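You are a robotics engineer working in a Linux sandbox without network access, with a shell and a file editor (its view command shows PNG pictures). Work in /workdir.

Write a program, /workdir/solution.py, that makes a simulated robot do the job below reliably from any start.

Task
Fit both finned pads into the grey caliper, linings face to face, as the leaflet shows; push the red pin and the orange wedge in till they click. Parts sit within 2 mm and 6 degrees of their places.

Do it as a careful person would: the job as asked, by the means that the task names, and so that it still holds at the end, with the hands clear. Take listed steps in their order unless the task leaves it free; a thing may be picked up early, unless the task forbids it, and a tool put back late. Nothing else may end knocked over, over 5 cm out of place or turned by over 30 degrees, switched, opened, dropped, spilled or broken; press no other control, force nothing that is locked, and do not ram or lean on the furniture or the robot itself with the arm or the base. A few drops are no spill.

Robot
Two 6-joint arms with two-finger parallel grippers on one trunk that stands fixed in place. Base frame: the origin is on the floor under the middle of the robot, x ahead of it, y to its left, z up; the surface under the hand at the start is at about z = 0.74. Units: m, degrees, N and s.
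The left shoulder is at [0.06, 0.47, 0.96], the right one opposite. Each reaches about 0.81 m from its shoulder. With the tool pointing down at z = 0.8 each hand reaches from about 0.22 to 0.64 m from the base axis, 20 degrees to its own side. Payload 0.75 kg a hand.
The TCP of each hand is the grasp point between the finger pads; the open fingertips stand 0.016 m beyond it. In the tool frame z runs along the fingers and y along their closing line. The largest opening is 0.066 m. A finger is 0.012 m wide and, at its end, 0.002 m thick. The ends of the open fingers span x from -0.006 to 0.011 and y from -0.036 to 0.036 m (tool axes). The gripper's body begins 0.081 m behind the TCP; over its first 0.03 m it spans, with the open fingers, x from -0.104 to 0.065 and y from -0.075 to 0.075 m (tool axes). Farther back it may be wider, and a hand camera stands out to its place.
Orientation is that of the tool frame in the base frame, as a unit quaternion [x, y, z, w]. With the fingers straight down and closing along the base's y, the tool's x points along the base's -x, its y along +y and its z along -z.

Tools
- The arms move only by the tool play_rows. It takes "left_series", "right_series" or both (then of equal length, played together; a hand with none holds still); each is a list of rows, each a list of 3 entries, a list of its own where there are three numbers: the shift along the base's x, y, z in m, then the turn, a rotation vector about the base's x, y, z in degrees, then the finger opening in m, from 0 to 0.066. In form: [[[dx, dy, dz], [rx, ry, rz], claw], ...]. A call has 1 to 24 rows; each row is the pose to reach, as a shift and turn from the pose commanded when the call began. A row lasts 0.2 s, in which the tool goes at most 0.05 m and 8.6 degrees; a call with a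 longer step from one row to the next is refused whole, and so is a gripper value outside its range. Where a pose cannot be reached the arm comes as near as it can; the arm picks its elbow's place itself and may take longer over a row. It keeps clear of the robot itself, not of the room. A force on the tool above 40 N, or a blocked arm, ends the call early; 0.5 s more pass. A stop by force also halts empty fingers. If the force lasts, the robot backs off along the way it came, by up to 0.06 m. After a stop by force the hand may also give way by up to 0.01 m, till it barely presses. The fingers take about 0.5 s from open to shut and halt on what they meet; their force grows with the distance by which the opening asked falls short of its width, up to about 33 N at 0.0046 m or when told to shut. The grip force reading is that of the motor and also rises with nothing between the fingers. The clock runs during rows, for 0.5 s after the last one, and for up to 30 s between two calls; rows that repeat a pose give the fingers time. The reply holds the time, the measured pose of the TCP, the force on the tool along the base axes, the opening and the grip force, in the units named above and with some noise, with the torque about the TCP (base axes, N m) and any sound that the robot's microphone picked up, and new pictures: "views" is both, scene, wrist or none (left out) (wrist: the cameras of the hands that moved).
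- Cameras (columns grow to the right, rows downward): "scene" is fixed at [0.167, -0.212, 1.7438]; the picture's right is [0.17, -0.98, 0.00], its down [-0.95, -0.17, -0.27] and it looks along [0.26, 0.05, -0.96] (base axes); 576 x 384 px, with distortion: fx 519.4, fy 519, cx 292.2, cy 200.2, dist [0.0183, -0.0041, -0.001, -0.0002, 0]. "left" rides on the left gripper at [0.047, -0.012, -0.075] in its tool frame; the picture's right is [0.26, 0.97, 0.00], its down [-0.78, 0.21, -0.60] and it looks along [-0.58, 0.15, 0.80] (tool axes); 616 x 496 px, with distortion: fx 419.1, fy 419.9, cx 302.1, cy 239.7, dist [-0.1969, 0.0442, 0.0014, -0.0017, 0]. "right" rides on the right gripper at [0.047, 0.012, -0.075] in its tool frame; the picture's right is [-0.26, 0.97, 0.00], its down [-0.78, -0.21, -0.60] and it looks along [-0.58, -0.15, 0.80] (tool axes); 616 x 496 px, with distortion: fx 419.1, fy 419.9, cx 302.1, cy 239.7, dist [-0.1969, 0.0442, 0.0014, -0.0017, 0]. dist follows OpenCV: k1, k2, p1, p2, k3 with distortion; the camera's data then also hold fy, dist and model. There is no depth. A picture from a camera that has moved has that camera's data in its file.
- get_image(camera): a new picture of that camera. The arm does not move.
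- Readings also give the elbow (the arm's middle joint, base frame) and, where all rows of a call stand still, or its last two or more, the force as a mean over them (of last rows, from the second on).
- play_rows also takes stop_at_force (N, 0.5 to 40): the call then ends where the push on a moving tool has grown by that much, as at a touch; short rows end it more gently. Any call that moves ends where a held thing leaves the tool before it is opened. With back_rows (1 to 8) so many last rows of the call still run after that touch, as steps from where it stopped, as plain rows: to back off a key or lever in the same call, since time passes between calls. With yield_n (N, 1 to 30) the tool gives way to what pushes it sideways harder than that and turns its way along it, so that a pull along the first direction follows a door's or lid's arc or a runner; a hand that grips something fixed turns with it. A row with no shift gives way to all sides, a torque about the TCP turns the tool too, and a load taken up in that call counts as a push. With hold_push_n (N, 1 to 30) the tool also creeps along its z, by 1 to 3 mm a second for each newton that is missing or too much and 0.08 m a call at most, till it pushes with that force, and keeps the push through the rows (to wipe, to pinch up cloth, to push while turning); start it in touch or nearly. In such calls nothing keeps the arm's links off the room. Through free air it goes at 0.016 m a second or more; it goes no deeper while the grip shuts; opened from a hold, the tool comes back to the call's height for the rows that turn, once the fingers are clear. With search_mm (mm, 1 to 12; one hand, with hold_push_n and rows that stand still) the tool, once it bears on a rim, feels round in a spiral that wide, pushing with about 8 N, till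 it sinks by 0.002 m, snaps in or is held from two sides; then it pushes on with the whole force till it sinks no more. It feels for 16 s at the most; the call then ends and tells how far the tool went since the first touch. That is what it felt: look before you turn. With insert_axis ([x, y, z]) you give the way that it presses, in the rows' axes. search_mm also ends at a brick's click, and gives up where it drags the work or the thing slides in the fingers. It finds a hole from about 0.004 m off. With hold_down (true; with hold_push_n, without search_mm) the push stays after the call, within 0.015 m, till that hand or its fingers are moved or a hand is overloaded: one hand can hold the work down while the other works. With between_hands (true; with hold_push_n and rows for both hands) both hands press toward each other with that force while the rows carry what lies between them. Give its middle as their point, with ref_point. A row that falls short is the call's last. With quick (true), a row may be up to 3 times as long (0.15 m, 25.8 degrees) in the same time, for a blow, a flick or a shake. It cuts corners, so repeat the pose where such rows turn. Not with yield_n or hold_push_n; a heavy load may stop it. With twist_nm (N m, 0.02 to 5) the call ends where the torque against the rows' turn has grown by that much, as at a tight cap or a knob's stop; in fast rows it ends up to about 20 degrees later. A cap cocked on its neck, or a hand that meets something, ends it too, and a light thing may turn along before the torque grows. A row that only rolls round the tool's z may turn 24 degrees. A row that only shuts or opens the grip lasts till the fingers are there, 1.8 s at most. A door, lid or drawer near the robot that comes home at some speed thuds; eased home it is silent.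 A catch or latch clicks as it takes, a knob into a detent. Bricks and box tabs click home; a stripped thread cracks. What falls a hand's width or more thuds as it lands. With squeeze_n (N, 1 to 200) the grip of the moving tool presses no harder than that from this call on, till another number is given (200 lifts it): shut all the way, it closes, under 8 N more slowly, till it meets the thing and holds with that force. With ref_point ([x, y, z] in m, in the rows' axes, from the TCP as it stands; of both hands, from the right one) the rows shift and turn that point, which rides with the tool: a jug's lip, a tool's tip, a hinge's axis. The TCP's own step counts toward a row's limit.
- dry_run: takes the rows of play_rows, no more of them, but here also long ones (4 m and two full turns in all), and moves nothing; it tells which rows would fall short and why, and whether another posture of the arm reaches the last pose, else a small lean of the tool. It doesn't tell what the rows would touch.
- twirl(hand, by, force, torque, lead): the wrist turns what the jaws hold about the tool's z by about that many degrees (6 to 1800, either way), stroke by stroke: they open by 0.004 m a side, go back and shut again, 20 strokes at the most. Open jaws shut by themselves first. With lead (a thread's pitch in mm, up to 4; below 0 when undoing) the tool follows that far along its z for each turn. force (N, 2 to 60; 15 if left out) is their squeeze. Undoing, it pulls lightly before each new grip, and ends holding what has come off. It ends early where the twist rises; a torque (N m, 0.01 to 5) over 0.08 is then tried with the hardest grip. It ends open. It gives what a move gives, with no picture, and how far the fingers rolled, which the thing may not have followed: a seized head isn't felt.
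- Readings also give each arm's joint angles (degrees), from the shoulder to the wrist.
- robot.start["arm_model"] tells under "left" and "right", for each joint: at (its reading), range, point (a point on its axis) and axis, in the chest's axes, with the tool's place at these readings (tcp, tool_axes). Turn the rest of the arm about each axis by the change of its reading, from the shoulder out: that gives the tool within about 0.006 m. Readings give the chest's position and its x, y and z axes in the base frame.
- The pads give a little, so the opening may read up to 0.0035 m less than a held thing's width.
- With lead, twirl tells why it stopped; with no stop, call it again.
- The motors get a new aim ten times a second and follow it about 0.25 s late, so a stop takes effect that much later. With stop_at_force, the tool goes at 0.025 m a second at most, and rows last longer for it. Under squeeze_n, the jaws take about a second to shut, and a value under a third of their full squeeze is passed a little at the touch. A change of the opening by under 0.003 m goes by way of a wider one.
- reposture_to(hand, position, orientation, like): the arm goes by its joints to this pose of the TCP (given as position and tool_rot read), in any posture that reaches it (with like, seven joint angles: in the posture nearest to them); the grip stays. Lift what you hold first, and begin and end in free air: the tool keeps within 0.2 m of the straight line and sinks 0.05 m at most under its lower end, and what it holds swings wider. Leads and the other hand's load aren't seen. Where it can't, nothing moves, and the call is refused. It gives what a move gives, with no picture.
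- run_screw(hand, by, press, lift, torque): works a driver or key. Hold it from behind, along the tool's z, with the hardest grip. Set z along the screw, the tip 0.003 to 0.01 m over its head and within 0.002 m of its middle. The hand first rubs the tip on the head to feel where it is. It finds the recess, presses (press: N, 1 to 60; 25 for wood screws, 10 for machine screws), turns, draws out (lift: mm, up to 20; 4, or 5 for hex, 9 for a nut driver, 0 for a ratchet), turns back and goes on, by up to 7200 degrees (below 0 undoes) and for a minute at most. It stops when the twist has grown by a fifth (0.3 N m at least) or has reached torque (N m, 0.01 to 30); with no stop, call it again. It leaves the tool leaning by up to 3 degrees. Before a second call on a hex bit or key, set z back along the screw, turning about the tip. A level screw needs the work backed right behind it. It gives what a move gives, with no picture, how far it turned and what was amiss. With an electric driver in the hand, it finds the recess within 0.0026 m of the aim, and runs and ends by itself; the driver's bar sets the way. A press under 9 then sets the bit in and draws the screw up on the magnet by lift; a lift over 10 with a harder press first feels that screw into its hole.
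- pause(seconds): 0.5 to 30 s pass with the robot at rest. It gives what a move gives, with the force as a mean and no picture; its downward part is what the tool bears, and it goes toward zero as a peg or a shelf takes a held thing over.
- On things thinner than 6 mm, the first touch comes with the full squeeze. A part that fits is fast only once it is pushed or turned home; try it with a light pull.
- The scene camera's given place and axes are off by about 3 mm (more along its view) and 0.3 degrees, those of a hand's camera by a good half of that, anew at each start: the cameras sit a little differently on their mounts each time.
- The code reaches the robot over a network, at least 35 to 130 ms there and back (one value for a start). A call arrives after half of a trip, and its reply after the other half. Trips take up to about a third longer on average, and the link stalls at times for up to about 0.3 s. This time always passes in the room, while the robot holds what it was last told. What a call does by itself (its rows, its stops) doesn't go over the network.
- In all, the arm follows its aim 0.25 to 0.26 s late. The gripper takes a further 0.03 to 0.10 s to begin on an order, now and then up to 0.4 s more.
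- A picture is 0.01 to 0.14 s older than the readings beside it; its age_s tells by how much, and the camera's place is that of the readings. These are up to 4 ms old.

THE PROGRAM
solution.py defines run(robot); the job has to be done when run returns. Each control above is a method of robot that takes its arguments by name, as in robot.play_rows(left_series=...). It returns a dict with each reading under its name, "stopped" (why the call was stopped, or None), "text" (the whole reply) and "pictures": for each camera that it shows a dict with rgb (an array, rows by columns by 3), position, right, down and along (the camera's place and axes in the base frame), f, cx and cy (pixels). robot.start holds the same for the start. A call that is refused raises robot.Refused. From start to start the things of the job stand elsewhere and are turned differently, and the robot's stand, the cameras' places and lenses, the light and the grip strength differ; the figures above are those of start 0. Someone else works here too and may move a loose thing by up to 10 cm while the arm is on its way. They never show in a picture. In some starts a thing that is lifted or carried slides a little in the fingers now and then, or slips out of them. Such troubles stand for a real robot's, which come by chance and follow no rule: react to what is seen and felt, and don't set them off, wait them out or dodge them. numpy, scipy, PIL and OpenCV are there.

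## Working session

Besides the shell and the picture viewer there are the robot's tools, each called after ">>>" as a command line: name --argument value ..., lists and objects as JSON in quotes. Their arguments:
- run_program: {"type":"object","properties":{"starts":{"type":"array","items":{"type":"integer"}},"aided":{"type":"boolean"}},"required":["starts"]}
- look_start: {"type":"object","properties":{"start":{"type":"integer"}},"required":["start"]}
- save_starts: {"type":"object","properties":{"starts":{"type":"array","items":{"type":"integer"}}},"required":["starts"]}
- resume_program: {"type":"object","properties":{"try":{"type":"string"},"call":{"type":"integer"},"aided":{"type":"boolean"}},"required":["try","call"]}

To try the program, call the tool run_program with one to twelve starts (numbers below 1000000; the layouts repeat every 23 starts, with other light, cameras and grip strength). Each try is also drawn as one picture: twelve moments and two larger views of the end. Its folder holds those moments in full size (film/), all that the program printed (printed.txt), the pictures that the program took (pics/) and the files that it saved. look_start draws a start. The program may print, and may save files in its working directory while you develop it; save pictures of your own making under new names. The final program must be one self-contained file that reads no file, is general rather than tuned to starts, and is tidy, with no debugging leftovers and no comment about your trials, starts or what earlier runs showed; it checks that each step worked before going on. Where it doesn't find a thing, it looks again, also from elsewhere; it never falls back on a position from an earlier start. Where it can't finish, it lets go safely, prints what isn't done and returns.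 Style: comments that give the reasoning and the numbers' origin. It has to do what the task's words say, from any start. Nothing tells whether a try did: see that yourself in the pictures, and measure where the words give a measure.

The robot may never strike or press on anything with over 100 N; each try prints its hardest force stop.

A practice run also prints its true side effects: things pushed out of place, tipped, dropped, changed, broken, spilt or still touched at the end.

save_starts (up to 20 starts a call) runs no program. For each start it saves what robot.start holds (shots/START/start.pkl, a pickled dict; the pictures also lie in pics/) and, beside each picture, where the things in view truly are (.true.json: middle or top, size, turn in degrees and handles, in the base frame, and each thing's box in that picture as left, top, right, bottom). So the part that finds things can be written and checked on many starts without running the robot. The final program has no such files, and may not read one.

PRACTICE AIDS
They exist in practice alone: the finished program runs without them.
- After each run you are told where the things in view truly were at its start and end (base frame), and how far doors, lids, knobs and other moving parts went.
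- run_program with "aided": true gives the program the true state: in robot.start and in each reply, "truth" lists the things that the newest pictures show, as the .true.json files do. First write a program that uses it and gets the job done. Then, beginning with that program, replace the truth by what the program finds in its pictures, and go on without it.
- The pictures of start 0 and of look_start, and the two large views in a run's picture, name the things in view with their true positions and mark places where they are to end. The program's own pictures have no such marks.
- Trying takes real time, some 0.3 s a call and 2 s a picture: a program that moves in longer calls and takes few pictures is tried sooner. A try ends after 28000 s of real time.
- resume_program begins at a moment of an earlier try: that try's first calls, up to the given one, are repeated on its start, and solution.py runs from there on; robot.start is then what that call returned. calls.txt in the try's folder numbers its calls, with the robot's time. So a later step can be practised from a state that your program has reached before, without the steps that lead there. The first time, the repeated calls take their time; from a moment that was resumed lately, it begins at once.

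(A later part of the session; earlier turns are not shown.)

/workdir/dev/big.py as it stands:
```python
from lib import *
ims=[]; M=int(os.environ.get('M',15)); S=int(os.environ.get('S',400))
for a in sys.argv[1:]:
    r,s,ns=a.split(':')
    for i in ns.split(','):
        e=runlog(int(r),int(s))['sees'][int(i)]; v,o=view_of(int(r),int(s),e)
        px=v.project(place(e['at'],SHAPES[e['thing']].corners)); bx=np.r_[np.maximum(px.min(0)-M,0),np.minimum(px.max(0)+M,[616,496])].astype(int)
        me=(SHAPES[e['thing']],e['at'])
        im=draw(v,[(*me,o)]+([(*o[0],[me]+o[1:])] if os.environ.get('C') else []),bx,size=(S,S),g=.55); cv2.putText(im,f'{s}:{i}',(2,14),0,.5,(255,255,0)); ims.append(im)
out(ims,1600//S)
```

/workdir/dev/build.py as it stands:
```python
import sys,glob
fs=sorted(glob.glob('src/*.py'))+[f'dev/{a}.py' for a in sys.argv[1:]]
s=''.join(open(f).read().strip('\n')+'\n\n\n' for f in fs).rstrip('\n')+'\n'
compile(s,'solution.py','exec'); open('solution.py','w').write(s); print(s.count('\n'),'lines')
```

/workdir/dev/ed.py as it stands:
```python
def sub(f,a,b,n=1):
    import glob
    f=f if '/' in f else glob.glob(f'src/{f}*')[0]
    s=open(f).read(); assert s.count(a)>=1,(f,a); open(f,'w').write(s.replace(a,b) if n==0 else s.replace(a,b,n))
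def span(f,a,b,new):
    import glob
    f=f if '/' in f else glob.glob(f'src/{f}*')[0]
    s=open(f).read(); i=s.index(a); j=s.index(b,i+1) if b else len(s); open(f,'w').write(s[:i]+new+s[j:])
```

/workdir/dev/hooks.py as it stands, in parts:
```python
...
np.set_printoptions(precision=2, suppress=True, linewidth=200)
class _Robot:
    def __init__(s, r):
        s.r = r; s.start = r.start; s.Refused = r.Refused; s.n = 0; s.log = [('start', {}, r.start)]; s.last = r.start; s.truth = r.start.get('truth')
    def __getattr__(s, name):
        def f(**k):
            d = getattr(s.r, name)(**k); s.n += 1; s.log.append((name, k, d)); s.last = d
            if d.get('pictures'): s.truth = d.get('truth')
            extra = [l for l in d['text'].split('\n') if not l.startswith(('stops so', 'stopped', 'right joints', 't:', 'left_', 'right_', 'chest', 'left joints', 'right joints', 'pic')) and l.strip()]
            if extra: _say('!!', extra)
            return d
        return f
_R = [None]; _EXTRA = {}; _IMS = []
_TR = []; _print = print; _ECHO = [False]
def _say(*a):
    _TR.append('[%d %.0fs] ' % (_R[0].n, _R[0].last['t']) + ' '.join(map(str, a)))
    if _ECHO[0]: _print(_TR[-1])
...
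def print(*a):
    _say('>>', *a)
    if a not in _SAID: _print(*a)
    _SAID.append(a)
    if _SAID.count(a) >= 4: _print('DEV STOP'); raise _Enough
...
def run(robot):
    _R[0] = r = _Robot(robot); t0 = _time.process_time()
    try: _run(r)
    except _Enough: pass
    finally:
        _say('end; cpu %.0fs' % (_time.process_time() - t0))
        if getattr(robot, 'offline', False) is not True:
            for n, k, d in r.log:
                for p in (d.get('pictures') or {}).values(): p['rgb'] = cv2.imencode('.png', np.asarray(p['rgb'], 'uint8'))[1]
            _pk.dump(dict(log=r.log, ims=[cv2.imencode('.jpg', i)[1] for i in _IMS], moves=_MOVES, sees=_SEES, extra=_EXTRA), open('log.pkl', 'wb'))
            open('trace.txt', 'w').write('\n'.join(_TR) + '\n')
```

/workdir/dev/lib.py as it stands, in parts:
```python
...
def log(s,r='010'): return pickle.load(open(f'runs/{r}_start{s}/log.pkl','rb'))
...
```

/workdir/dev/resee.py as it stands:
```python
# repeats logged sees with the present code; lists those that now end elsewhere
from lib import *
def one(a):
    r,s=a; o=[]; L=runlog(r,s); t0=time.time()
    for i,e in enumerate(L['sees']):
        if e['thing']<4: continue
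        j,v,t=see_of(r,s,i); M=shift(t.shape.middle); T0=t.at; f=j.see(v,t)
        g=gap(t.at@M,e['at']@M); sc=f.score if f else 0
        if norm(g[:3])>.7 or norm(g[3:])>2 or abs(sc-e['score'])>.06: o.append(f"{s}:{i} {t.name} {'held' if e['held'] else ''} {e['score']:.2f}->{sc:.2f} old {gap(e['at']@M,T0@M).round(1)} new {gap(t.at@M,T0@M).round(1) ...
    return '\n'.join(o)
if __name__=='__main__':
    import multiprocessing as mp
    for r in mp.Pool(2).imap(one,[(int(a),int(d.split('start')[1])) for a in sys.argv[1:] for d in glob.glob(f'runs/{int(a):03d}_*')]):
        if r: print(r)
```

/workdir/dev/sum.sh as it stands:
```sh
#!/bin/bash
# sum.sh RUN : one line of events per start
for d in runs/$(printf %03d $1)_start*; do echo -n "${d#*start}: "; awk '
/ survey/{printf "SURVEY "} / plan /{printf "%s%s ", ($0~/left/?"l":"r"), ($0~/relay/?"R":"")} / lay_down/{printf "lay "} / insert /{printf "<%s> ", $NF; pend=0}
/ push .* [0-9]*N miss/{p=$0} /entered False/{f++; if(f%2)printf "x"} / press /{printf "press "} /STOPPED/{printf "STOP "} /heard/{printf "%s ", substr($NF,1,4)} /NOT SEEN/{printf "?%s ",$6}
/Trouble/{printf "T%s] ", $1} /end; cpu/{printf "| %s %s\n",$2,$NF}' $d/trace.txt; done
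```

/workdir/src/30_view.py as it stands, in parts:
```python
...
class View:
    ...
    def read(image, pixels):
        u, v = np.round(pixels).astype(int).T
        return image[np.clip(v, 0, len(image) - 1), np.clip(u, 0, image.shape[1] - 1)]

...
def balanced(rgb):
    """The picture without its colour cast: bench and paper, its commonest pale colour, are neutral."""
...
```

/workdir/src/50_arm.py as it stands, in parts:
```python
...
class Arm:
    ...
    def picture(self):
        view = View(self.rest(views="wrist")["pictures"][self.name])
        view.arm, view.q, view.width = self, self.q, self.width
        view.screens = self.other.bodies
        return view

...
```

```bash
cd /workdir && cat src/30*; cat dev/replay.py
```

```text
# ---------------------------------------------------------------- seeing


class View:
    """One picture with its lens, its pose in the room and what blocks its sight."""

    def __init__(self, picture):
        self.rgb = balanced(np.asarray(picture["rgb"], np.float32))
        self.K = np.array([[picture["f"], 0, picture["cx"]],
                           [0, picture.get("fy", picture["f"]), picture["cy"]], [0, 0, 1]])
        self.dist = np.array(picture.get("dist", np.zeros(5)), float)
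        u, _, vt = np.linalg.svd(np.array([picture[k] for k in ("right", "down", "along")]).T)
        self.at = pose(u @ vt, 1000 * np.asarray(picture["position"]))
        self.free = np.zeros(self.rgb.shape[:2], np.uint8)
        self.free[3:-3, 3:-3] = 1
        self.screens = []  # the other hand, as shapes and poses
        self.sought = {}  # what earlier searches found in it
        # Grain from the median step between neighbours: most of a picture is smooth.
        steps = np.abs(np.diff(self.rgb.mean(2)[::3], axis=1))
        self.grain = 0.6 + float(np.mean(steps[steps <= np.percentile(steps, 80)]))
        self.smooth = cv2.GaussianBlur(self.rgb, (0, 0), 0.6)

    def pixels(self, points):
        """Pixels of points given in the camera's axes."""
        depth = np.maximum(points[:, 2], 1.0)
        x, y = np.clip(points[:, 0] / depth, -1.6, 1.6), np.clip(points[:, 1] / depth, -1.6, 1.6)
        k1, k2, p1, p2, k3 = self.dist
        r = x * x + y * y
        bend = 1 + r * (k1 + r * (k2 + r * k3))
        bent = np.c_[x * bend + 2 * p1 * x * y + p2 * (r + 2 * x * x),
                     y * bend + p1 * (r + 2 * y * y) + 2 * p2 * x * y]
        return bent * np.diag(self.K)[:2] + self.K[:2, 2]

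    def project(self, points):
        return self.pixels(place(inv(self.at), np.atleast_2d(points)))

    def rays(self, pixels):
        flat = cv2.undistortPointsIter(np.asarray(pixels, float).reshape(-1, 1, 2), self.K, self.dist,
                                       None, None, (cv2.TERM_CRITERIA_COUNT, 20, 0))[:, 0]
        return np.c_[flat, np.ones(len(flat))] @ self.at[:3, :3].T

    def on_level(self, pixels, z):
        rays = self.rays(pixels)
        return self.at[:3, 3] + rays * ((z - self.at[2, 3]) / np.minimum(rays[:, 2:], -1e-3))

    def block(self, solids, T, margin):
        """Leave out what these solids, at pose T, cover, and so many pixels round it."""
        cover = np.zeros_like(self.free)
        for points, _ in solids:
            cv2.fillConvexPoly(cover, cv2.convexHull(self.project(place(T, points)).round().astype(np.int32)), 1)
        self.free[cv2.dilate(cover, cv2.getStructuringElement(cv2.MORPH_ELLIPSE, (2 * margin + 1,) * 2)) > 0] = 0

    def edge_maps(self):
        """For each tone and 16 outward directions: how clear an edge lies near, at half size."""
        small = cv2.GaussianBlur(self.rgb, (0, 0), 1.0)[::2, ::2]
        light = np.log(small.mean(2) + 30)
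        slopes = [np.dstack([cv2.Sobel(image, cv2.CV_32F, *order) for order in ((1, 0), (0, 1))]) / 4
                  for image in (light, 2.5 * warmth(small))]
        maps = np.zeros((5, 16, *light.shape), np.float32)
        for k in range(16):
            for tone, slope, sign in ((DARK, slopes[0], 1), (WARM, slopes[1], -1)):
                size = np.linalg.norm(slope, axis=2) + 1e-6
                facing = np.clip(sign * slope @ rz(22.5 * k)[:2, 0] / size, 0, 1) ** 8
                clear = (facing * size / (size + 0.15) * self.free[::2, ::2]).astype(np.float32)
                maps[tone, k] = cv2.GaussianBlur(cv2.dilate(clear, np.ones((2, 2))), (0, 0), 0.7)
        maps[BRIGHT] = np.roll(maps[DARK], 8, 0)
        maps[PLAIN] = maps[GREY] = np.max([maps[DARK], maps[BRIGHT], maps[WARM], np.roll(maps[WARM], 8, 0)], 0)
        # Print and clutter answer to every direction, which says nothing about a shape.
        for family in maps:
            family -= cv2.GaussianBlur(family.mean(0), (0, 0), 3)
        return maps

    def way_to_warm(self):
        """How many pixels each pixel lies from a warm one."""
        return cv2.distanceTransform(np.uint8(warmth(self.smooth) < 0.13), cv2.DIST_L2, 3)

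    @staticmethod
    def read(image, pixels):
        u, v = np.round(pixels).astype(int).T
        return image[np.clip(v, 0, len(image) - 1), np.clip(u, 0, image.shape[1] - 1)]

    def is_free(self, pixels):
        return self.read(self.free, pixels) > 0

    def colours(self, pixels):
        pixels = np.asarray(pixels, np.float32)
        grid = pixels.reshape(len(pixels), -1, 2)
        found = cv2.remap(self.smooth, grid[..., 0], grid[..., 1], cv2.INTER_CUBIC,
                          borderMode=cv2.BORDER_REPLICATE)
        return np.maximum(found, 0).reshape(*pixels.shape[:-1], 3)


def balanced(rgb):
    """The picture without its colour cast: bench and paper, its commonest pale colour, are neutral."""
    lit = rgb[::4, ::4].reshape(-1, 3)
    lit = np.log(lit[(lit.min(1) > 50) & (lit.max(1) < 250)])
    tints, cast = lit - lit[:, 1:2], np.zeros(3)
    for width in (0.15, 0.1, 0.07, 0.05):
        near = np.exp(-0.5 * np.sum((tints - cast) ** 2, 1) / width ** 2)
        cast = near @ tints / (near.sum() + 20)
    return rgb * np.exp(-np.clip(cast, -0.15, 0.15)).astype(np.float32)


def warmth(rgb):
    return (rgb[..., 0] - 0.6 * rgb[..., 1] - 0.4 * rgb[..., 2]) / (rgb[..., 0] + 25)


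class Outline:
    """Where a view should show the edges of a shape at pose T; a sketch has few marks, blocked or not."""

    def __init__(self, view, shape, T, others=(), sketch=False):
        self.view = view
        eye = view.at[:3, 3]
        index, rim = shape.edges_seen(place(inv(T), eye), 110 if sketch else 2000)
        points = place(T, shape.points[index])
        pixels = view.project(points)
        run = view.project(place(T, shape.points[index] + 0.1 * shape.along[index])) - pixels
        scale = view.K[0, 0] / np.maximum(np.linalg.norm(points - eye, axis=1), 1)
        keep = (sketch | view.is_free(pixels)) & (np.linalg.norm(run, axis=1) > 0.025 * scale)
        for other, at in [] if sketch else [*others, *view.screens]:
            keep[keep] = ~other.hides(place(inv(at), points[keep]), place(inv(at), eye))
        self.index, self.points, self.pixels = index[keep], points[keep], pixels[keep]
        self.run = unit(run[keep])
        outward, slit = ((shape.n1 + shape.n2)[self.index] @ T[:3, :3].T), shape.slit[self.index] @ T[:3, :3].T
        # A slit that is looked into aslant is darker than its brinks.
        sight = unit(eye - self.points)
        brink = slit.any(1) & (np.sum((outward - slit) * sight, 1) > 0)
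        outward[brink] = slit[brink]
        across = self.run[:, ::-1] * [1, -1]
        side = np.sum((view.project(self.points + 0.05 * outward) - self.pixels) * across, 1)
        self.across = across * np.where(side < 0, -1, 1)[:, None]
        self.tone = np.where(rim[keep] & ~brink, shape.tone[self.index], PLAIN)
        self.tone[brink & (np.abs(np.sum(slit * sight, 1)) > 0.2)] = BRIGHT
        # Foreshortened edges crowd their marks, which then count for less.
        weight = np.minimum(np.linalg.norm(run, axis=1) * 10 / scale, 1)
        self.weight, self.hidden = weight[keep], float(weight[~keep].sum())
        self.origin = T[:3, 3]

    def slopes(self):
        """Pixels that each mark moves across its edge for each entry of a nudge."""
        push = np.stack([np.sum((self.view.project(self.points + 0.1 * axis) - self.pixels)
                                * self.across, 1) * 10 for axis in (X, Y, Z)], 1)
        return np.c_[push, np.radians(np.cross(self.points - self.origin, push))]

    def edges_near(self, reach, count=4):
        """Offsets across the outline (pixels) and clarity (0..1) of the picture's edges."""
        steps = np.arange(-reach - 2, reach + 2.1, 0.5)
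        grid = (self.pixels[:, None, None] + self.across[:, None, None] * steps[:, None, None]
                + self.run[:, None, None] * np.array([-1.5, 0, 1.5])[:, None])
        strip = self.view.colours(grid)
        line = strip.mean(2)
        inner, outer = line[:, :-3], line[:, 3:]
        step = np.sqrt(np.mean((outer - inner) ** 2, 2))
        slant = np.sqrt(np.mean((strip[:, :, 2] - strip[:, :, 0]) ** 2, 2))
        slant = (slant[:, 1:-2] + slant[:, 2:-1]) / 2
        clear = np.maximum(step - 0.6 * slant - 0.5 * self.view.grain, 0)
        clear = clear / (clear + 1.5 * self.view.grain + 0.025 * (inner + outer).mean(2))
        lighter, warmer, tone = inner.sum(2) > outer.sum(2), warmth(inner) > warmth(outer), self.tone[:, None]
        clear[((tone == DARK) & lighter) | ((tone == BRIGHT) & ~lighter) | ((tone == WARM) & ~warmer)] *= 0.2
        before, peak, after = step[:, :-2], step[:, 1:-1], step[:, 2:]
        clear = clear[:, 1:-1] * ((peak > before) & (peak >= after))
        top = np.clip(0.5 * (after - before) / np.maximum(2 * peak - before - after, 1e-6), -0.5, 0.5)
        offsets = steps[2:-3] + 0.25 + 0.5 * top
        best = np.argsort(-clear, axis=1)[:, :count]
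        return np.take_along_axis(offsets, best, 1), np.take_along_axis(clear, best, 1)

    def support(self, slack=0.8):
        """How well each mark lies on an edge of the picture, 0..1."""
        if not len(self.index):
            return np.zeros(0)
        offsets, clear = self.edges_near(2)
        return (clear * np.exp(-0.5 * (offsets / slack) ** 2)).max(1)


def paint(view, shape, T, others):
    """How far the faces in sight are warm where they should be and nowhere else, 0..1."""
    wanted = np.isin(shape.spot_tone, (WARM, GREY, DARK))
    points, tones, eye = place(T, shape.spots[wanted]), shape.spot_tone[wanted], view.at[:3, 3]
    seen = view.is_free(view.project(points))
    for other, at in [(shape, T), *others, *view.screens]:
        seen[seen] = ~other.hides(place(inv(at), points[seen]), place(inv(at), eye))
    if not seen.any():
        return 0.0
    warm = np.clip((warmth(view.colours(view.project(points[seen]))) - 0.12) / 0.1, 0, 1)
    right = np.where(tones[seen] == WARM, warm, 1 - warm)
    facing = np.sum(shape.spot_normal[wanted][seen] @ T[:3, :3].T * unit(eye - points[seen]), 1) ** 2
    shares = [facing * (tones[seen] == tone) for tone in set(tones)]
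    worst = min((share @ right + 3) / (share.sum() + 4) for share in shares)
    # Blur spoils up to a quarter of the spots, those near edges.
    return float(min(worst / 0.75, 1))


class Fit:
    """A shape's pose, drawn from a guess onto the edges in a view.

    Each mark is shared among the edges near it, and the tolerance shrinks from the reach
    (pixels) to half a pixel, so that clutter lets go as the true edges take hold."""

    def __init__(self, view, shape, guess, doubt, reach=6, others=(), start=None):
        T = guess if start is None else start
        self.firm = self.prior = np.linalg.inv(doubt)
        for span in [r for r in (16, 10, 6) if r <= reach] + [3, 2]:
            outline = Outline(view, shape, T, others)
            if not len(outline.index):
                break
            J, (offsets, clear) = outline.slopes(), outline.edges_near(span)
            step, drift = np.zeros(6), gap(T, guess)
            for slack in np.geomspace(span / 2, max(span / 5, 0.5), 8):
                miss = offsets - (J @ step)[:, None]
                share = clear ** 2 * np.exp(-0.5 * (miss / slack) ** 2)
                share *= outline.weight[:, None] / (share.sum(1, keepdims=True) + 0.15)
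                # Neighbouring marks err alike: about four of them make one measurement.
                trust = 0.25 / slack ** 2
                self.firm = self.prior + trust * (J.T * share.sum(1)) @ J
                step = np.linalg.solve(self.firm, trust * J.T @ (share * offsets).sum(1) - self.prior @ drift)
            T = nudged(T, step)
        outline = Outline(view, shape, T, others)
        support = float(outline.support() @ outline.weight)
        self.view, self.at, self.count = view, T, float(outline.weight.sum())
        self.score = paint(view, shape, T, others) * support / (self.count + 5)
        # Between rival poses, one that shows little of the shape proves little.
        self.merit = self.score * self.count / (self.count + 0.3 * outline.hidden + 5)


def fits_near(view, shape, guess, doubt, others, starts=()):
    """Fits begun at the guess and, where it is vague, to both sides of it."""
    outline = Outline(view, shape, guess, others)
    if len(outline.index) < 15:
        return []
    root = np.linalg.cholesky(doubt)
    _, sways, ways = np.linalg.svd(outline.slopes() @ root / np.sqrt(len(outline.index)), full_matrices=False)
    starts = [guess, *starts] + [nudged(guess, sign * root @ way) for way in ways[sways > 4] for sign in (0.8, -0.8)]
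    fits = [Fit(view, shape, guess, doubt, 1.5 * norm(sways) + 2, others, start) for start in starts]
    # Clutter within a long reach can drag a fit away from a guess that was right.
    return fits + [Fit(view, shape, guess, doubt, reach, others) for reach in (3, 6) if norm(sways) > reach]


def seek(view, shape, stances, low, high, count):
    """The likeliest poses of a shape that stands in one of the stances, anywhere in an area."""
    maps, tile, found = view.edge_maps, 50, []
    pitch = 2.5 * (view.at[2, 3] - BENCH) / view.K[0, 0]
    grid = np.array(list(itertools.product(np.arange(-tile / 2, tile / 2, pitch) + pitch / 2, repeat=2)), np.float32)
    # Only places near something warm come into question, except for the caliper, which is all but grey.
    leash = np.inf if shape is CALIPER else 8 + min(map(norm, shape.spots[shape.spot_tone == WARM] - shape.middle))
    level = BENCH + place(stances[0], shape.middle)[2]
    for spot in itertools.product(*[np.arange(a + tile / 2, b + tile / 2, tile) for a, b in zip(low, high)]):
        middles = view.project(np.c_[grid + spot, np.full(len(grid), level)])
        steps = grid[view.is_free(middles) & (view.read(view.way_to_warm, middles) * pitch / 2.5 < leash)]
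        if not len(steps):
            continue
        for stance in stances:
            T = shift([*spot, BENCH]) @ stance
            outline = Outline(view, shape, T, sketch=True)
            points, pixels, across = outline.points, outline.pixels, outline.across
            drift = np.stack([view.project(points + axis) - pixels for axis in (X, Y)]).astype(np.float32)
            u, v = (np.clip((pixels[:, k] + steps @ drift[..., k]) / 2 + 1, 0, maps.shape[3 - k] - 1).astype(int)
                    for k in (0, 1))
            way = np.round(np.arctan2(across[:, 1], across[:, 0]) * 8 / np.pi).astype(int) % 16
            weight = outline.weight * np.where(outline.tone == PLAIN, 1, 2)
            scores = maps[outline.tone, way, v, u] @ weight / weight.sum()
            found.append((scores.max(), shift([*steps[scores.argmax()], 0]) @ T))
    best = []
    for score, T in sorted(found, key=lambda item: -item[0]):
        if len(best) == count:
            break
        if all(np.abs(place(T - other, shape.corners)).max() > 12 for _, other in best):
            best.append((score, T))
    return best


# replay.py RUN START: feeds the logged replies to solution.py (with hooks); writes runs/(RUN+500)
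import os,sys; os.environ['OMP_NUM_THREADS']=os.environ['OPENBLAS_NUM_THREADS']='1'
import pickle,cv2,runpy,cProfile,pstats
r,s=map(int,sys.argv[1:3]); L=pickle.load(open(f'runs/{r:03d}_start{s}/log.pkl','rb'))['log']
for _,_,d in L:
    for p in (d.get('pictures') or {}).values(): p['rgb']=cv2.imdecode(p['rgb'],1)
G=runpy.run_path('solution.py'); o=f'runs/{r+500}_start{s}'; os.makedirs(o,exist_ok=True); os.chdir(o)
class R:
    start=L[0][2]; i=0
    class Refused(Exception): pass
    def __getattr__(self,name):
        def f(**k):
            R.i+=1
            if R.i>=len(L) or L[R.i][0]!=name or k.get('views')!=L[R.i][1].get('views'): print('diverged at',R.i); raise G['_Enough']
            return L[R.i][2]
        return f
cProfile.run("G['run'](R())",'/tmp/prof')
```

```bash
cd /workdir && cat >> dev/replay.py <<'E'
import resource; print('peak MB', resource.getrusage(resource.RUSAGE_SELF).ru_maxrss//1024, 'of which log pictures', sum(p['rgb'].nbytes if p['rgb'].ndim==3 else 916608 for _,_,d in L for p in (d.get('pictures') or {}).values())>>20)
E
time python3 dev/replay.py 24 49; bash dev/sum.sh 24 2>/dev/null
```

```text
Both pads, the pin and the wedge are fitted.
peak MB 590 of which log pictures 69
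47: 49: SURVEY l <pad> xxlR lay r <pad> r <pin> press snap r <wedge> snap | 670s] 192s
50: 51: 52: 54: 57: 60: 61: 65: 66: 67: 
real	3m59.658s
user	3m54.972s
sys	0m0.936s
```

```bash
cd /workdir && grep -n "\.rgb" src/* dev/lib.py dev/big.py dev/hooks.py dev/resee.py | cut -c1-150; python3 - <<'E'
exec(open('dev/ed.py').read())
sub('30','''        self.rgb = balanced(np.asarray(picture["rgb"], np.float32))''','''        rgb = balanced(np.asarray(picture["rgb"], np.float32))''')
sub('30','np.zeros(self.rgb.shape[:2], np.uint8)','np.zeros(rgb.shape[:2], np.uint8)')
sub('30','np.diff(self.rgb.mean(2)','np.diff(rgb.mean(2)')
sub('30','cv2.GaussianBlur(self.rgb, (0, 0), 0.6)','cv2.GaussianBlur(rgb, (0, 0), 0.6)')
sub('30','cv2.GaussianBlur(self.rgb, (0, 0), 1.0)[::2, ::2]','cv2.GaussianBlur(self.smooth, (0, 0), 0.8)[::2, ::2]')
sub('30','''            family -= cv2.GaussianBlur(family.mean(0), (0, 0), 3)
        return maps
''','''            family -= cv2.GaussianBlur(family.mean(0), (0, 0), 3)
        return np.array([np.rint(120 * family).astype(np.int8) for family in maps])  # spares memory
''')
E
sed -i 's/^_R = \[None\]; _EXTRA/View.rgb = property(lambda s: s.smooth)\n_R = [None]; _EXTRA/' dev/hooks.py
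python3 - <<'E'
import re
s=open('/workdir/dev/hooks.py').read()
s=s.replace("s.log.append((name, k, d)); s.last = d","s.log.append((name, k, _packed(d))); s.last = d")
s=s.replace("s.log = [('start', {}, r.start)]","s.log = [('start', {}, _packed(r.start))]")
s=s.replace("class _Robot:","def _packed(d):\n    return dict(d, pictures={n: dict(p, rgb=cv2.imencode('.png', np.asarray(p['rgb'], 'uint8'))[1]) for n, p in (d.get('pictures') or {}).items()})\nclass _Robot:")
s=s.replace("""            for n, k, d in r.log:
                for p in (d.get('pictures') or {}).values(): p['rgb'] = cv2.imencode('.png', np.asarray(p['rgb'], 'uint8'))[1]
""","")
s=s.replace("_say('end; cpu %.0fs' % (_time.process_time() - t0))","import resource; _say('peak %d MB' % (resource.getrusage(0).ru_maxrss >> 10)); _say('end; cpu %.0fs' % (_time.process_time() - t0))")
open('/workdir/dev/hooks.py','w').write(s)
E
cat dev/lib.py | head -40; python3 dev/build.py hooks; rm -rf runs/5[0-9][0-9]_*
```

```text
src/30_view.py:8:        self.rgb = balanced(np.asarray(picture["rgb"], np.float32))
src/30_view.py:14:        self.free = np.zeros(self.rgb.shape[:2], np.uint8)
src/30_view.py:19:        steps = np.abs(np.diff(self.rgb.mean(2)[::3], axis=1))
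src/30_view.py:21:        self.smooth = cv2.GaussianBlur(self.rgb, (0, 0), 0.6)
src/30_view.py:56:        small = cv2.GaussianBlur(self.rgb, (0, 0), 1.0)[::2, ::2]
dev/hooks.py:33:    im = cv2.resize(view.rgb[bx[1]:bx[3], bx[0]:bx[2]], None, fx=s, fy=s, interpolation=cv2.INTER_CUBIC); im = (255 * np.clip(im / 255
import os; os.environ['OMP_NUM_THREADS']=os.environ['OPENBLAS_NUM_THREADS']='1'
import sys,pickle,glob,time,json; sys.path.insert(0,'.')
for f in sorted(glob.glob('src/*.py')): exec(compile(open(f).read(),f,'exec'))
from plot import grid,panel
exec(open('dev/draw.py').read())
np.set_printoptions(precision=2,suppress=True,linewidth=190)
STARTS=[1,2,3,4,5,6,9,10,11,12,16,18]
def log(s,r='010'): return pickle.load(open(f'runs/{r}_start{s}/log.pkl','rb'))
_s=open('dev/ref2.py').read(); exec(_s[_s.index('def refine2'):_s.index('STARTS=')])
SHAPES=[CALIPER,LEAFLET,PIN_BOARD,PAD_BOARD,PAD,PAD,PIN,WEDGE]
@functools.lru_cache(4)
def runlog(r,s): return pickle.load(open(f'runs/{r:03d}_start{s}/log.pkl','rb'))
def view_of(r,s,e):
    p=dict(runlog(r,s)['log'][e['n']][2]['pictures'][e['arm']]); p['rgb']=cv2.imdecode(p['rgb'],1)
    v=View(p); v.at=e['cam']; v.block(finger_solids(e['width']),e['tool'],4); v.n=e['n']
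    return v,[(SHAPES[i],T) for i,T in enumerate(e['all']) if T is not None and i!=e['thing']]
def out(ims,cols=6):
    os.system('rm -f v/*.png'); grid(ims,cols,'v/a.png')
def job_of(r,s,pre):
    class R: start=runlog(r,s)['log'][0][2]
    j=Job(R); hs=[None,j.caliper,*j.arms]; j.belief.doubt=pre['doubt'].copy()
    for u,v in zip(j.belief.unknowns,pre['values']): u.value=v
    for t,(k,h,g) in zip(j.things,pre['things']):
        t.known,t.holder=k,hs[h]
        if g: t.grip=Grip(g['point'],g['width'],g['axes'],g['depths'],g['cost'])
    for a,d in zip(j.arms,pre['arms']): vars(a).update(d)
    return j
def see_of(r,s,i):
    e=runlog(r,s)['sees'][i]; j=job_of(r,s,e['pre']); v,_=view_of(r,s,e); v.arm=j.arms[e['arm']=='left']; v.q=e['q']; v.width=e['width']
    v.screens=list(zip((FINGER,FINGER,HAND),e['screens'])); return j,v,j.things[e['thing']]
1975 lines
```

>>> run_program --starts '[70,73,74,75,77,80,83,84]'

```text
start 70: the program ran to its end; ended at 704 s after 300 calls; force stops 3, the hardest at 40 N; side effects: none; picture: runs/025_start70/film.png
truly, at the start (base frame, m): finned pad middle [0.497, 0.204, 0.743], turned 157.0 degrees; finned pad middle [0.359, 0.049, 0.743], turned 180.0 degrees; pad pin middle [0.293, -0.063, 0.766], turned 22.0 degrees; transport wedge middle [0.363, -0.058, 0.779], turned -82.0 degrees; pad board middle [0.313, 0.12, 0.752], turned -120.0 degrees; pin board middle [0.328, -0.062, 0.754], turned -82.0 degrees; chain box middle [0.325, -0.23, 0.754], turned -2.0 degrees; address label middle [0.49, -0.29, 0.815], turned -90.0 degrees; brake leaflet middle [0.662, 0.183, 0.873], turned -91.0 degrees; cleat box middle [0.31, -0.31, 0.753], turned 3.0 degrees; bar end stopper middle [0.35, 0.442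, 0.768], turned -90.0 degrees; label feeder middle [0.516, -0.29, 0.777], turned -90.0 degrees; sealant bottle middle [0.285, -0.385, 0.777], turned -90.0 degrees; rim tape roll middle [0.37, -0.385, 0.753], turned -90.0 degrees; lock collar middle [0.35, 0.503, 0.772], turned 2.0 degrees
truly, at the end (base frame, m): finned pad middle [0.45, 0.073, 0.834], turned -90.0 degrees; finned pad middle [0.45, 0.087, 0.834], turned 90.0 degrees; pad pin middle [0.45, 0.073, 0.836], turned 0.0 degrees; transport wedge middle [0.45, 0.08, 0.847], turned -91.0 degrees; sealant bottle middle [0.285, -0.385, 0.777], turned -90.0 degrees; cleat box middle [0.31, -0.31, 0.753], turned 3.0 degrees; bar end stopper middle [0.35, 0.442, 0.768], turned -90.0 degrees; rim tape roll middle [0.37, -0.385, 0.753], turned -90.0 degrees; address label middle [0.49, -0.29, 0.815], turned -90.0 degrees; chain box middle [0.325, -0.23, 0.754], turned -2.0 degrees; lock collar middle [0.35, 0.503, 0.772], turned 2.0 degrees; label feeder middle [0.516, -0.29, 0.777], turned -90.0 degrees; shipping carton left bottom flap middle [0.328, -0.535, 0.748], turned to 0.0 degrees (shut 90.0, open 0.0); pad board middle [0.313, 0.12, 0.752], turned -120.0 degrees; shipping carton left wall middle [0.415, -0.535, 0.748], turned to 2.0 degrees (shut 90.0, open 0.0); right grip rest middle [0.35, 0.56, 0.756], turned -90.0 degrees
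truly, parts that move: shipping carton left bottom flap turns from 90 (shut) to 0 (open) degrees: 0 at the start, 0 to 0 on the way, 0 at the end; shipping carton left wall turns from 90 (shut) to 0 (open) degrees: 2 at the start, 2 to 2 on the way, 2 at the end; shipping carton front bottom flap turns from 90 (shut) to 0 (open) degrees: 0 at the start, 0 to 0 on the way, 0 at the end
Trouble: the second pad is not to be found.
Both pads, the pin and the wedge are fitted.

start 73: the program ran to its end; ended at 584 s after 243 calls; force stops 0; side effects: none; picture: runs/025_start73/film.png
truly, at the start (base frame, m): finned pad middle [0.42, -0.005, 0.749], turned 92.0 degrees; finned pad middle [0.321, 0.258, 0.743], turned 164.0 degrees; pad pin middle [0.388, -0.111, 0.766], turned 24.0 degrees; transport wedge middle [0.458, -0.103, 0.779], turned -80.0 degrees; chain box middle [0.325, -0.28, 0.754], turned -2.0 degrees; pin board middle [0.424, -0.109, 0.754], turned -80.0 degrees; pad board middle [0.4, 0.165, 0.752], turned -90.0 degrees; address label middle [0.49, -0.34, 0.815], turned -90.0 degrees; cleat box middle [0.31, -0.36, 0.753], turned 3.0 degrees; bar end stopper middle [0.35, 0.392, 0.768], turned -90.0 degrees; label feeder middle [0.516, -0.34, 0.777], turned -90.0 degrees; sealant bottle middle [0.285, -0.435, 0.777], turned -90.0 degrees; rim tape roll middle [0.37, -0.435, 0.753], turned -90.0 degrees; lock collar middle [0.35, 0.453, 0.772], turned 2.0 degrees
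truly, at the end (base frame, m): finned pad middle [0.45, 0.037, 0.834], turned 90.0 degrees; finned pad middle [0.45, 0.023, 0.834], turned -90.0 degrees; pad pin middle [0.45, 0.023, 0.836], turned 1.0 degrees; transport wedge middle [0.45, 0.03, 0.847], turned -90.0 degrees; bar end stopper middle [0.35, 0.392, 0.768], turned -90.0 degrees; sealant bottle middle [0.285, -0.435, 0.777], turned -90.0 degrees; cleat box middle [0.31, -0.36, 0.753], turned 3.0 degrees; lock collar middle [0.35, 0.453, 0.772], turned 2.0 degrees; chain box middle [0.325, -0.28, 0.754], turned -2.0 degrees; address label middle [0.49, -0.34, 0.815], turned -90.0 degrees; rim tape roll middle [0.37, -0.435, 0.753], turned -90.0 degrees; right grip rest middle [0.35, 0.51, 0.756], turned -90.0 degrees; flanged grip middle [0.35, 0.547, 0.772], turned -3.0 degrees; label feeder middle [0.516, -0.34, 0.777], turned -90.0 degrees; pad board middle [0.4, 0.165, 0.752], turned -90.0 degrees; shipping carton left bottom flap middle [0.328, -0.585, 0.748], turned to 0.0 degrees (shut 90.0, open 0.0)
truly, parts that move: shipping carton left bottom flap turns from 90 (shut) to 0 (open) degrees: 0 at the start, 0 to 0 on the way, 0 at the end; shipping carton left wall turns from 90 (shut) to 0 (open) degrees: 2 at the start, 2 to 2 on the way, 2 at the end; shipping carton front bottom flap turns from 90 (shut) to 0 (open) degrees: 0 at the start, 0 to 0 on the way, 0 at the end; shipping carton left top flap turns from 90 (shut) to 0 (open) degrees: 0 at the start, 0 to 0 on the way, 0 at the end; shipping carton front top flap turns from 90 (shut) to 0 (open) degrees: 0 at the start, 0 to 0 on the way, 0 at the end
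Both pads, the pin and the wedge are fitted.

start 74: the program ran to its end; ended at 617 s after 258 calls; force stops 0; side effects: none; picture: runs/025_start74/film.png
truly, at the start (base frame, m): finned pad middle [0.328, 0.058, 0.743], turned 118.0 degrees; finned pad middle [0.509, 0.05, 0.743], turned -51.0 degrees; pad pin middle [0.367, -0.245, 0.766], turned 4.0 degrees; transport wedge middle [0.435, -0.262, 0.779], turned -100.0 degrees; address label middle [0.49, -0.44, 0.815], turned -90.0 degrees; pad board middle [0.4, 0.065, 0.752], turned -90.0 degrees; label feeder middle [0.516, -0.44, 0.777], turned -90.0 degrees; chain box middle [0.325, -0.38, 0.754], turned -2.0 degrees; bar end stopper middle [0.35, 0.292, 0.768], turned -90.0 degrees; cleat box middle [0.31, -0.46, 0.753], turned 3.0 degrees; pin board middle [0.401, -0.255, 0.754], turned -100.0 degrees; rim tape roll middle [0.37, -0.535, 0.753], turned -90.0 degrees; sealant bottle middle [0.285, -0.535, 0.777], turned -90.0 degrees; lock collar middle [0.35, 0.353, 0.772], turned 2.0 degrees; brake leaflet middle [0.651, -0.076, 0.873], turned -96.0 degrees; shipping carton left wall middle [0.415, -0.685, 0.748], turned to 2.0 degrees (shut 90.0, open 0.0)
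truly, at the end (base frame, m): finned pad middle [0.45, -0.077, 0.834], turned -90.0 degrees; finned pad middle [0.45, -0.063, 0.835], turned 90.0 degrees; pad pin middle [0.45, -0.077, 0.836], turned 1.0 degrees; transport wedge middle [0.45, -0.07, 0.847], turned 90.0 degrees; lock collar middle [0.35, 0.353, 0.772], turned 2.0 degrees; bar end stopper middle [0.35, 0.292, 0.768], turned -90.0 degrees; chain box middle [0.325, -0.38, 0.754], turned -2.0 degrees; flanged grip middle [0.35, 0.447, 0.772], turned -3.0 degrees; right grip rest middle [0.35, 0.41, 0.756], turned -90.0 degrees; address label middle [0.49, -0.44, 0.815], turned -90.0 degrees; cleat box middle [0.31, -0.46, 0.753], turned 3.0 degrees; pin board middle [0.402, -0.254, 0.754], turned -100.0 degrees; sealant bottle middle [0.285, -0.535, 0.777], turned -90.0 degrees; rim tape roll middle [0.37, -0.535, 0.753], turned -90.0 degrees; label feeder middle [0.516, -0.44, 0.777], turned -90.0 degrees; pad board middle [0.4, 0.065, 0.752], turned -90.0 degrees
truly, parts that move: shipping carton left wall turns from 90 (shut) to 0 (open) degrees: 2 at the start, 2 to 2 on the way, 2 at the end; shipping carton left bottom flap turns from 90 (shut) to 0 (open) degrees: 0 at the start, 0 to 0 on the way, 0 at the end
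Both pads, the pin and the wedge are fitted.

start 75: the program ran to its end; ended at 670 s after 295 calls; force stops 0; side effects: none; picture: runs/025_start75/film.png
truly, at the start (base frame, m): finned pad middle [0.456, 0.273, 0.743], turned 124.0 degrees; finned pad middle [0.293, -0.039, 0.743], turned -173.0 degrees; pad pin middle [0.393, -0.069, 0.766], turned 10.0 degrees; transport wedge middle [0.463, -0.077, 0.779], turned -93.0 degrees; pad board middle [0.4, 0.215, 0.752], turned -90.0 degrees; bar end stopper middle [0.35, 0.442, 0.768], turned -90.0 degrees; chain box middle [0.325, -0.23, 0.754], turned -2.0 degrees; brake leaflet middle [0.661, 0.12, 0.873], turned -96.0 degrees; pin board middle [0.428, -0.075, 0.754], turned -93.0 degrees; lock collar middle [0.35, 0.503, 0.772], turned 2.0 degrees; cleat box middle [0.31, -0.31, 0.753], turned 3.0 degrees; address label middle [0.49, -0.29, 0.815], turned -90.0 degrees; sealant bottle middle [0.285, -0.385, 0.777], turned -90.0 degrees; label feeder middle [0.516, -0.29, 0.777], turned -90.0 degrees; right grip rest middle [0.35, 0.56, 0.756], turned -90.0 degrees; rim tape roll middle [0.37, -0.385, 0.753], turned -90.0 degrees
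truly, at the end (base frame, m): finned pad middle [0.45, 0.087, 0.835], turned 90.0 degrees; finned pad middle [0.45, 0.073, 0.834], turned -90.0 degrees; pad pin middle [0.45, 0.072, 0.837], turned -178.0 degrees; transport wedge middle [0.45, 0.08, 0.847], turned -90.0 degrees; sealant bottle middle [0.285, -0.385, 0.777], turned -90.0 degrees; cleat box middle [0.31, -0.31, 0.753], turned 3.0 degrees; bar end stopper middle [0.35, 0.442, 0.768], turned -90.0 degrees; rim tape roll middle [0.37, -0.385, 0.753], turned -90.0 degrees; address label middle [0.49, -0.29, 0.815], turned -90.0 degrees; chain box middle [0.325, -0.23, 0.754], turned -2.0 degrees; lock collar middle [0.35, 0.503, 0.772], turned 2.0 degrees; pad board middle [0.4, 0.215, 0.752], turned -90.0 degrees; label feeder middle [0.516, -0.29, 0.777], turned -90.0 degrees; shipping carton left bottom flap middle [0.328, -0.535, 0.748], turned to 0.0 degrees (shut 90.0, open 0.0); shipping carton left wall middle [0.415, -0.535, 0.748], turned to 2.0 degrees (shut 90.0, open 0.0); right grip rest middle [0.35, 0.56, 0.756], turned -90.0 degrees
truly, parts that move: shipping carton left bottom flap turns from 90 (shut) to 0 (open) degrees: 0 at the start, 0 to 0 on the way, 0 at the end; shipping carton left wall turns from 90 (shut) to 0 (open) degrees: 2 at the start, 2 to 2 on the way, 2 at the end; shipping carton left top flap turns from 90 (shut) to 0 (open) degrees: 0 at the start, 0 to 0 on the way, 0 at the end; shipping carton front top flap turns from 90 (shut) to 0 (open) degrees: 0 at the start, 0 to 0 on the way, 0 at the end; shipping carton front bottom flap turns from 90 (shut) to 0 (open) degrees: 0 at the start, 0 to 0 on the way, 0 at the end
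Both pads, the pin and the wedge are fitted.

start 77: the program ran to its end; ended at 542 s after 222 calls; force stops 0; side effects: none; picture: runs/025_start77/film.png
truly, at the start (base frame, m): finned pad middle [0.459, -0.057, 0.743], turned -39.0 degrees; finned pad middle [0.489, 0.159, 0.743], turned 89.0 degrees; pad pin middle [0.307, -0.1, 0.766], turned 3.0 degrees; transport wedge middle [0.375, -0.118, 0.779], turned -101.0 degrees; pin board middle [0.34, -0.11, 0.754], turned -101.0 degrees; pad board middle [0.4, 0.165, 0.752], turned -90.0 degrees; chain box middle [0.325, -0.28, 0.754], turned -2.0 degrees; address label middle [0.49, -0.34, 0.815], turned -90.0 degrees; cleat box middle [0.31, -0.36, 0.753], turned 3.0 degrees; bar end stopper middle [0.35, 0.392, 0.768], turned -90.0 degrees; label feeder middle [0.516, -0.34, 0.777], turned -90.0 degrees; sealant bottle middle [0.285, -0.435, 0.777], turned -90.0 degrees; rim tape roll middle [0.37, -0.435, 0.753], turned -90.0 degrees; brake leaflet middle [0.672, 0.023, 0.873], turned -93.0 degrees
truly, at the end (base frame, m): finned pad middle [0.45, 0.037, 0.834], turned 90.0 degrees; finned pad middle [0.45, 0.023, 0.834], turned -90.0 degrees; pad pin middle [0.45, 0.023, 0.837], turned -1.0 degrees; transport wedge middle [0.45, 0.03, 0.847], turned -90.0 degrees; sealant bottle middle [0.285, -0.435, 0.777], turned -90.0 degrees; cleat box middle [0.31, -0.36, 0.753], turned 3.0 degrees; chain box middle [0.325, -0.28, 0.754], turned -2.0 degrees; address label middle [0.49, -0.34, 0.815], turned -90.0 degrees; rim tape roll middle [0.37, -0.435, 0.753], turned -90.0 degrees; label feeder middle [0.516, -0.34, 0.777], turned -90.0 degrees; pad board middle [0.4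, 0.165, 0.752], turned -90.0 degrees; pin board middle [0.339, -0.11, 0.754], turned -100.0 degrees; shipping carton left bottom flap middle [0.328, -0.585, 0.748], turned to 0.0 degrees (shut 90.0, open 0.0); shipping carton left wall middle [0.415, -0.585, 0.748], turned to 2.0 degrees (shut 90.0, open 0.0); shipping carton front bottom flap middle [0.324, -0.615, 0.742], turned to 0.0 degrees (shut 90.0, open 0.0); shipping carton middle [0.415, -0.615, 0.742], turned -90.0 degrees
truly, parts that move: shipping carton left bottom flap turns from 90 (shut) to 0 (open) degrees: 0 at the start, 0 to 0 on the way, 0 at the end; shipping carton left wall turns from 90 (shut) to 0 (open) degrees: 2 at the start, 2 to 2 on the way, 2 at the end; shipping carton front bottom flap turns from 90 (shut) to 0 (open) degrees: 0 at the start, 0 to 0 on the way, 0 at the end; shipping carton left top flap turns from 90 (shut) to 0 (open) degrees: 0 at the start, 0 to 0 on the way, 0 at the end
Both pads, the pin and the wedge are fitted.

start 80: the program ran to its end; ended at 588 s after 267 calls; force stops 0; side effects: none; picture: runs/025_start80/film.png
truly, at the start (base frame, m): finned pad middle [0.476, 0.31, 0.743], turned -99.0 degrees; finned pad middle [0.315, -0.007, 0.743], turned -90.0 degrees; pad pin middle [0.389, -0.032, 0.766], turned 15.0 degrees; transport wedge middle [0.459, -0.035, 0.779], turned -89.0 degrees; pin board middle [0.424, -0.035, 0.754], turned -89.0 degrees; chain box middle [0.375, -0.23, 0.754], turned -2.0 degrees; cleat box middle [0.36, -0.31, 0.753], turned 3.0 degrees; address label middle [0.54, -0.29, 0.815], turned -90.0 degrees; pad board middle [0.45, 0.215, 0.752], turned -90.0 degrees; sealant bottle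 middle [0.335, -0.385, 0.777], turned -90.0 degrees; label feeder middle [0.566, -0.29, 0.777], turned -90.0 degrees; rim tape roll middle [0.42, -0.385, 0.753], turned -90.0 degrees; bar end stopper middle [0.4, 0.442, 0.768], turned -90.0 degrees
truly, at the end (base frame, m): finned pad middle [0.5, 0.073, 0.834], turned -90.0 degrees; finned pad middle [0.5, 0.087, 0.835], turned 90.0 degrees; pad pin middle [0.5, 0.073, 0.836], turned 0.0 degrees; transport wedge middle [0.5, 0.08, 0.847], turned -89.0 degrees; sealant bottle middle [0.335, -0.385, 0.777], turned -90.0 degrees; cleat box middle [0.36, -0.31, 0.753], turned 3.0 degrees; chain box middle [0.375, -0.23, 0.754], turned -2.0 degrees; rim tape roll middle [0.42, -0.385, 0.753], turned -90.0 degrees; lock collar middle [0.4, 0.503, 0.772], turned 2.0 degrees; address label middle [0.54, -0.29, 0.815], turned -90.0 degrees; pad board middle [0.45, 0.215, 0.752], turned -90.0 degrees; shipping carton left bottom flap middle [0.378, -0.535, 0.748], turned to 0.0 degrees (shut 90.0, open 0.0); right grip rest middle [0.4, 0.56, 0.756], turned -90.0 degrees; label feeder middle [0.566, -0.29, 0.777], turned -90.0 degrees; shipping carton front bottom flap middle [0.374, -0.565, 0.742], turned to 0.0 degrees (shut 90.0, open 0.0); flanged grip middle [0.4, 0.597, 0.772], turned -3.0 degrees
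truly, parts that move: shipping carton left bottom flap turns from 90 (shut) to 0 (open) degrees: 0 at the start, 0 to 0 on the way, 0 at the end; shipping carton front bottom flap turns from 90 (shut) to 0 (open) degrees: 0 at the start, 0 to 0 on the way, 0 at the end; shipping carton left wall turns from 90 (shut) to 0 (open) degrees: 2 at the start, 2 to 2 on the way, 2 at the end; shipping carton left top flap turns from 90 (shut) to 0 (open) degrees: 0 at the start, 0 to 0 on the way, 0 at the end
Both pads, the pin and the wedge are fitted.

start 83: the program ran to its end; ended at 569 s after 237 calls; force stops 0; side effects: none; picture: runs/025_start83/film.png
truly, at the start (base frame, m): finned pad middle [0.342, 0.209, 0.743], turned 81.0 degrees; finned pad middle [0.319, -0.014, 0.743], turned 46.0 degrees; pad pin middle [0.338, -0.168, 0.766], turned 17.0 degrees; transport wedge middle [0.408, -0.169, 0.779], turned -87.0 degrees; pad board middle [0.4, 0.115, 0.752], turned -90.0 degrees; bar end stopper middle [0.35, 0.342, 0.768], turned -90.0 degrees; pin board middle [0.373, -0.17, 0.754], turned -87.0 degrees; brake leaflet middle [0.628, 0.031, 0.873], turned -83.0 degrees; lock collar middle [0.35, 0.403, 0.772], turned 2.0 degrees; chain box middle [0.325, -0.33, 0.754], turned -2.0 degrees; cleat box middle [0.31, -0.41, 0.753], turned 3.0 degrees; right grip rest middle [0.35, 0.46, 0.756], turned -90.0 degrees; address label middle [0.49, -0.39, 0.815], turned -90.0 degrees
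truly, at the end (base frame, m): finned pad middle [0.45, -0.027, 0.834], turned -90.0 degrees; finned pad middle [0.45, -0.013, 0.835], turned 90.0 degrees; pad pin middle [0.45, -0.027, 0.836], turned 1.0 degrees; transport wedge middle [0.45, -0.02, 0.847], turned -90.0 degrees; bar end stopper middle [0.35, 0.342, 0.768], turned -90.0 degrees; lock collar middle [0.35, 0.403, 0.772], turned 2.0 degrees; chain box middle [0.325, -0.33, 0.754], turned -2.0 degrees; cleat box middle [0.31, -0.41, 0.753], turned 3.0 degrees; address label middle [0.49, -0.39, 0.815], turned -90.0 degrees; sealant bottle middle [0.285, -0.485, 0.777], turned -90.0 degrees; flanged grip middle [0.35, 0.497, 0.772], turned -3.0 degrees; right grip rest middle [0.35, 0.46, 0.756], turned -90.0 degrees; rim tape roll middle [0.37, -0.485, 0.753], turned -90.0 degrees; label feeder middle [0.516, -0.39, 0.777], turned -90.0 degrees; pin board middle [0.373, -0.17, 0.754], turned -87.0 degrees; pad board middle [0.4, 0.115, 0.752], turned -90.0 degrees
truly, parts that move: shipping carton left bottom flap turns from 90 (shut) to 0 (open) degrees: 0 at the start, 0 to 0 on the way, 0 at the end; shipping carton left wall turns from 90 (shut) to 0 (open) degrees: 2 at the start, 2 to 2 on the way, 2 at the end; shipping carton front bottom flap turns from 90 (shut) to 0 (open) degrees: 0 at the start, 0 to 0 on the way, 0 at the end; shipping carton left top flap turns from 90 (shut) to 0 (open) degrees: 0 at the start, 0 to 0 on the way, 0 at the end
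Both pads, the pin and the wedge are fitted.

start 84: the program ran to its end; ended at 684 s after 277 calls; force stops 0; side effects: none; picture: runs/025_start84/film.png
truly, at the start (base frame, m): finned pad middle [0.351, 0.014, 0.743], turned 43.0 degrees; finned pad middle [0.289, -0.149, 0.743], turned -174.0 degrees; pad pin middle [0.371, -0.125, 0.766], turned 12.0 degrees; transport wedge middle [0.441, -0.132, 0.779], turned -92.0 degrees; pad board middle [0.4, 0.115, 0.752], turned -90.0 degrees; chain box middle [0.325, -0.33, 0.754], turned -2.0 degrees; pin board middle [0.406, -0.13, 0.754], turned -92.0 degrees; address label middle [0.49, -0.39, 0.815], turned -90.0 degrees; bar end stopper middle [0.35, 0.342, 0.768], turned -90.0 degrees; brake leaflet middle [0.627, 0.036, 0.873], turned -87.0 degrees; cleat box middle [0.31, -0.41, 0.753], turned 3.0 degrees; sealant bottle middle [0.285, -0.485, 0.777], turned -90.0 degrees; label feeder middle [0.516, -0.39, 0.777], turned -90.0 degrees
truly, at the end (base frame, m): finned pad middle [0.45, -0.013, 0.835], turned 90.0 degrees; finned pad middle [0.45, -0.027, 0.834], turned -90.0 degrees; pad pin middle [0.45, -0.027, 0.836], turned 0.0 degrees; transport wedge middle [0.45, -0.02, 0.847], turned -90.0 degrees; bar end stopper middle [0.35, 0.342, 0.768], turned -90.0 degrees; lock collar middle [0.35, 0.403, 0.772], turned 2.0 degrees; chain box middle [0.325, -0.33, 0.754], turned -2.0 degrees; cleat box middle [0.31, -0.41, 0.753], turned 3.0 degrees; address label middle [0.49, -0.39, 0.815], turned -90.0 degrees; sealant bottle middle [0.285, -0.485, 0.777], turned -90.0 degrees; flanged grip middle [0.35, 0.497, 0.772], turned -3.0 degrees; right grip rest middle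 [0.35, 0.46, 0.756], turned -90.0 degrees; rim tape roll middle [0.37, -0.485, 0.753], turned -90.0 degrees; label feeder middle [0.516, -0.39, 0.777], turned -90.0 degrees; pin board middle [0.409, -0.13, 0.754], turned -92.0 degrees; pad board middle [0.4, 0.115, 0.752], turned -90.0 degrees
truly, parts that move: shipping carton left bottom flap turns from 90 (shut) to 0 (open) degrees: 0 at the start, 0 to 0 on the way, 0 at the end; shipping carton left wall turns from 90 (shut) to 0 (open) degrees: 2 at the start, 2 to 2 on the way, 2 at the end; shipping carton front bottom flap turns from 90 (shut) to 0 (open) degrees: 0 at the start, 0 to 0 on the way, 0 at the end
Both pads, the pin and the wedge are fitted.
```

```bash
cd /workdir; bash dev/sum.sh 25; grep -h peak runs/025*/trace.txt
```

```text
70: SURVEY l <pad> xr <pad> xSURVEY T[164] r <pin> STOP STOP STOP press snap l <wedge> snap | 704s] 267s
73: SURVEY l <pad> press rR lay r <pad> r <pin> snap r <wedge> snap | 584s] 192s
74: SURVEY l <pad> lR lay r <pad> xr <pin> snap r <wedge> snap pop' press snap | 617s] 186s
75: SURVEY l <pad> xxlR lay r <pad> xr <pin> press snap r <wedge> snap | 670s] 200s
77: SURVEY l <pad> r <pad> r <pin> press snap r <wedge> snap | 542s] 182s
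80: SURVEY l <pad> r <pad> xxxxr <pin> snap l <wedge> snap | 588s] 181s
83: SURVEY l <pad> xlR lay r <pad> r <pin> snap r <wedge> snap | 569s] 198s
84: SURVEY rR lay l <pad> rR lay r <pad> r <pin> press snap r <wedge> snap | 684s] 204s
[300 704s] peak 324 MB
[243 584s] peak 295 MB
[258 617s] peak 299 MB
[295 670s] peak 300 MB
[222 542s] peak 299 MB
[267 588s] peak 297 MB
[237 569s] peak 300 MB
[277 684s] peak 295 MB
```

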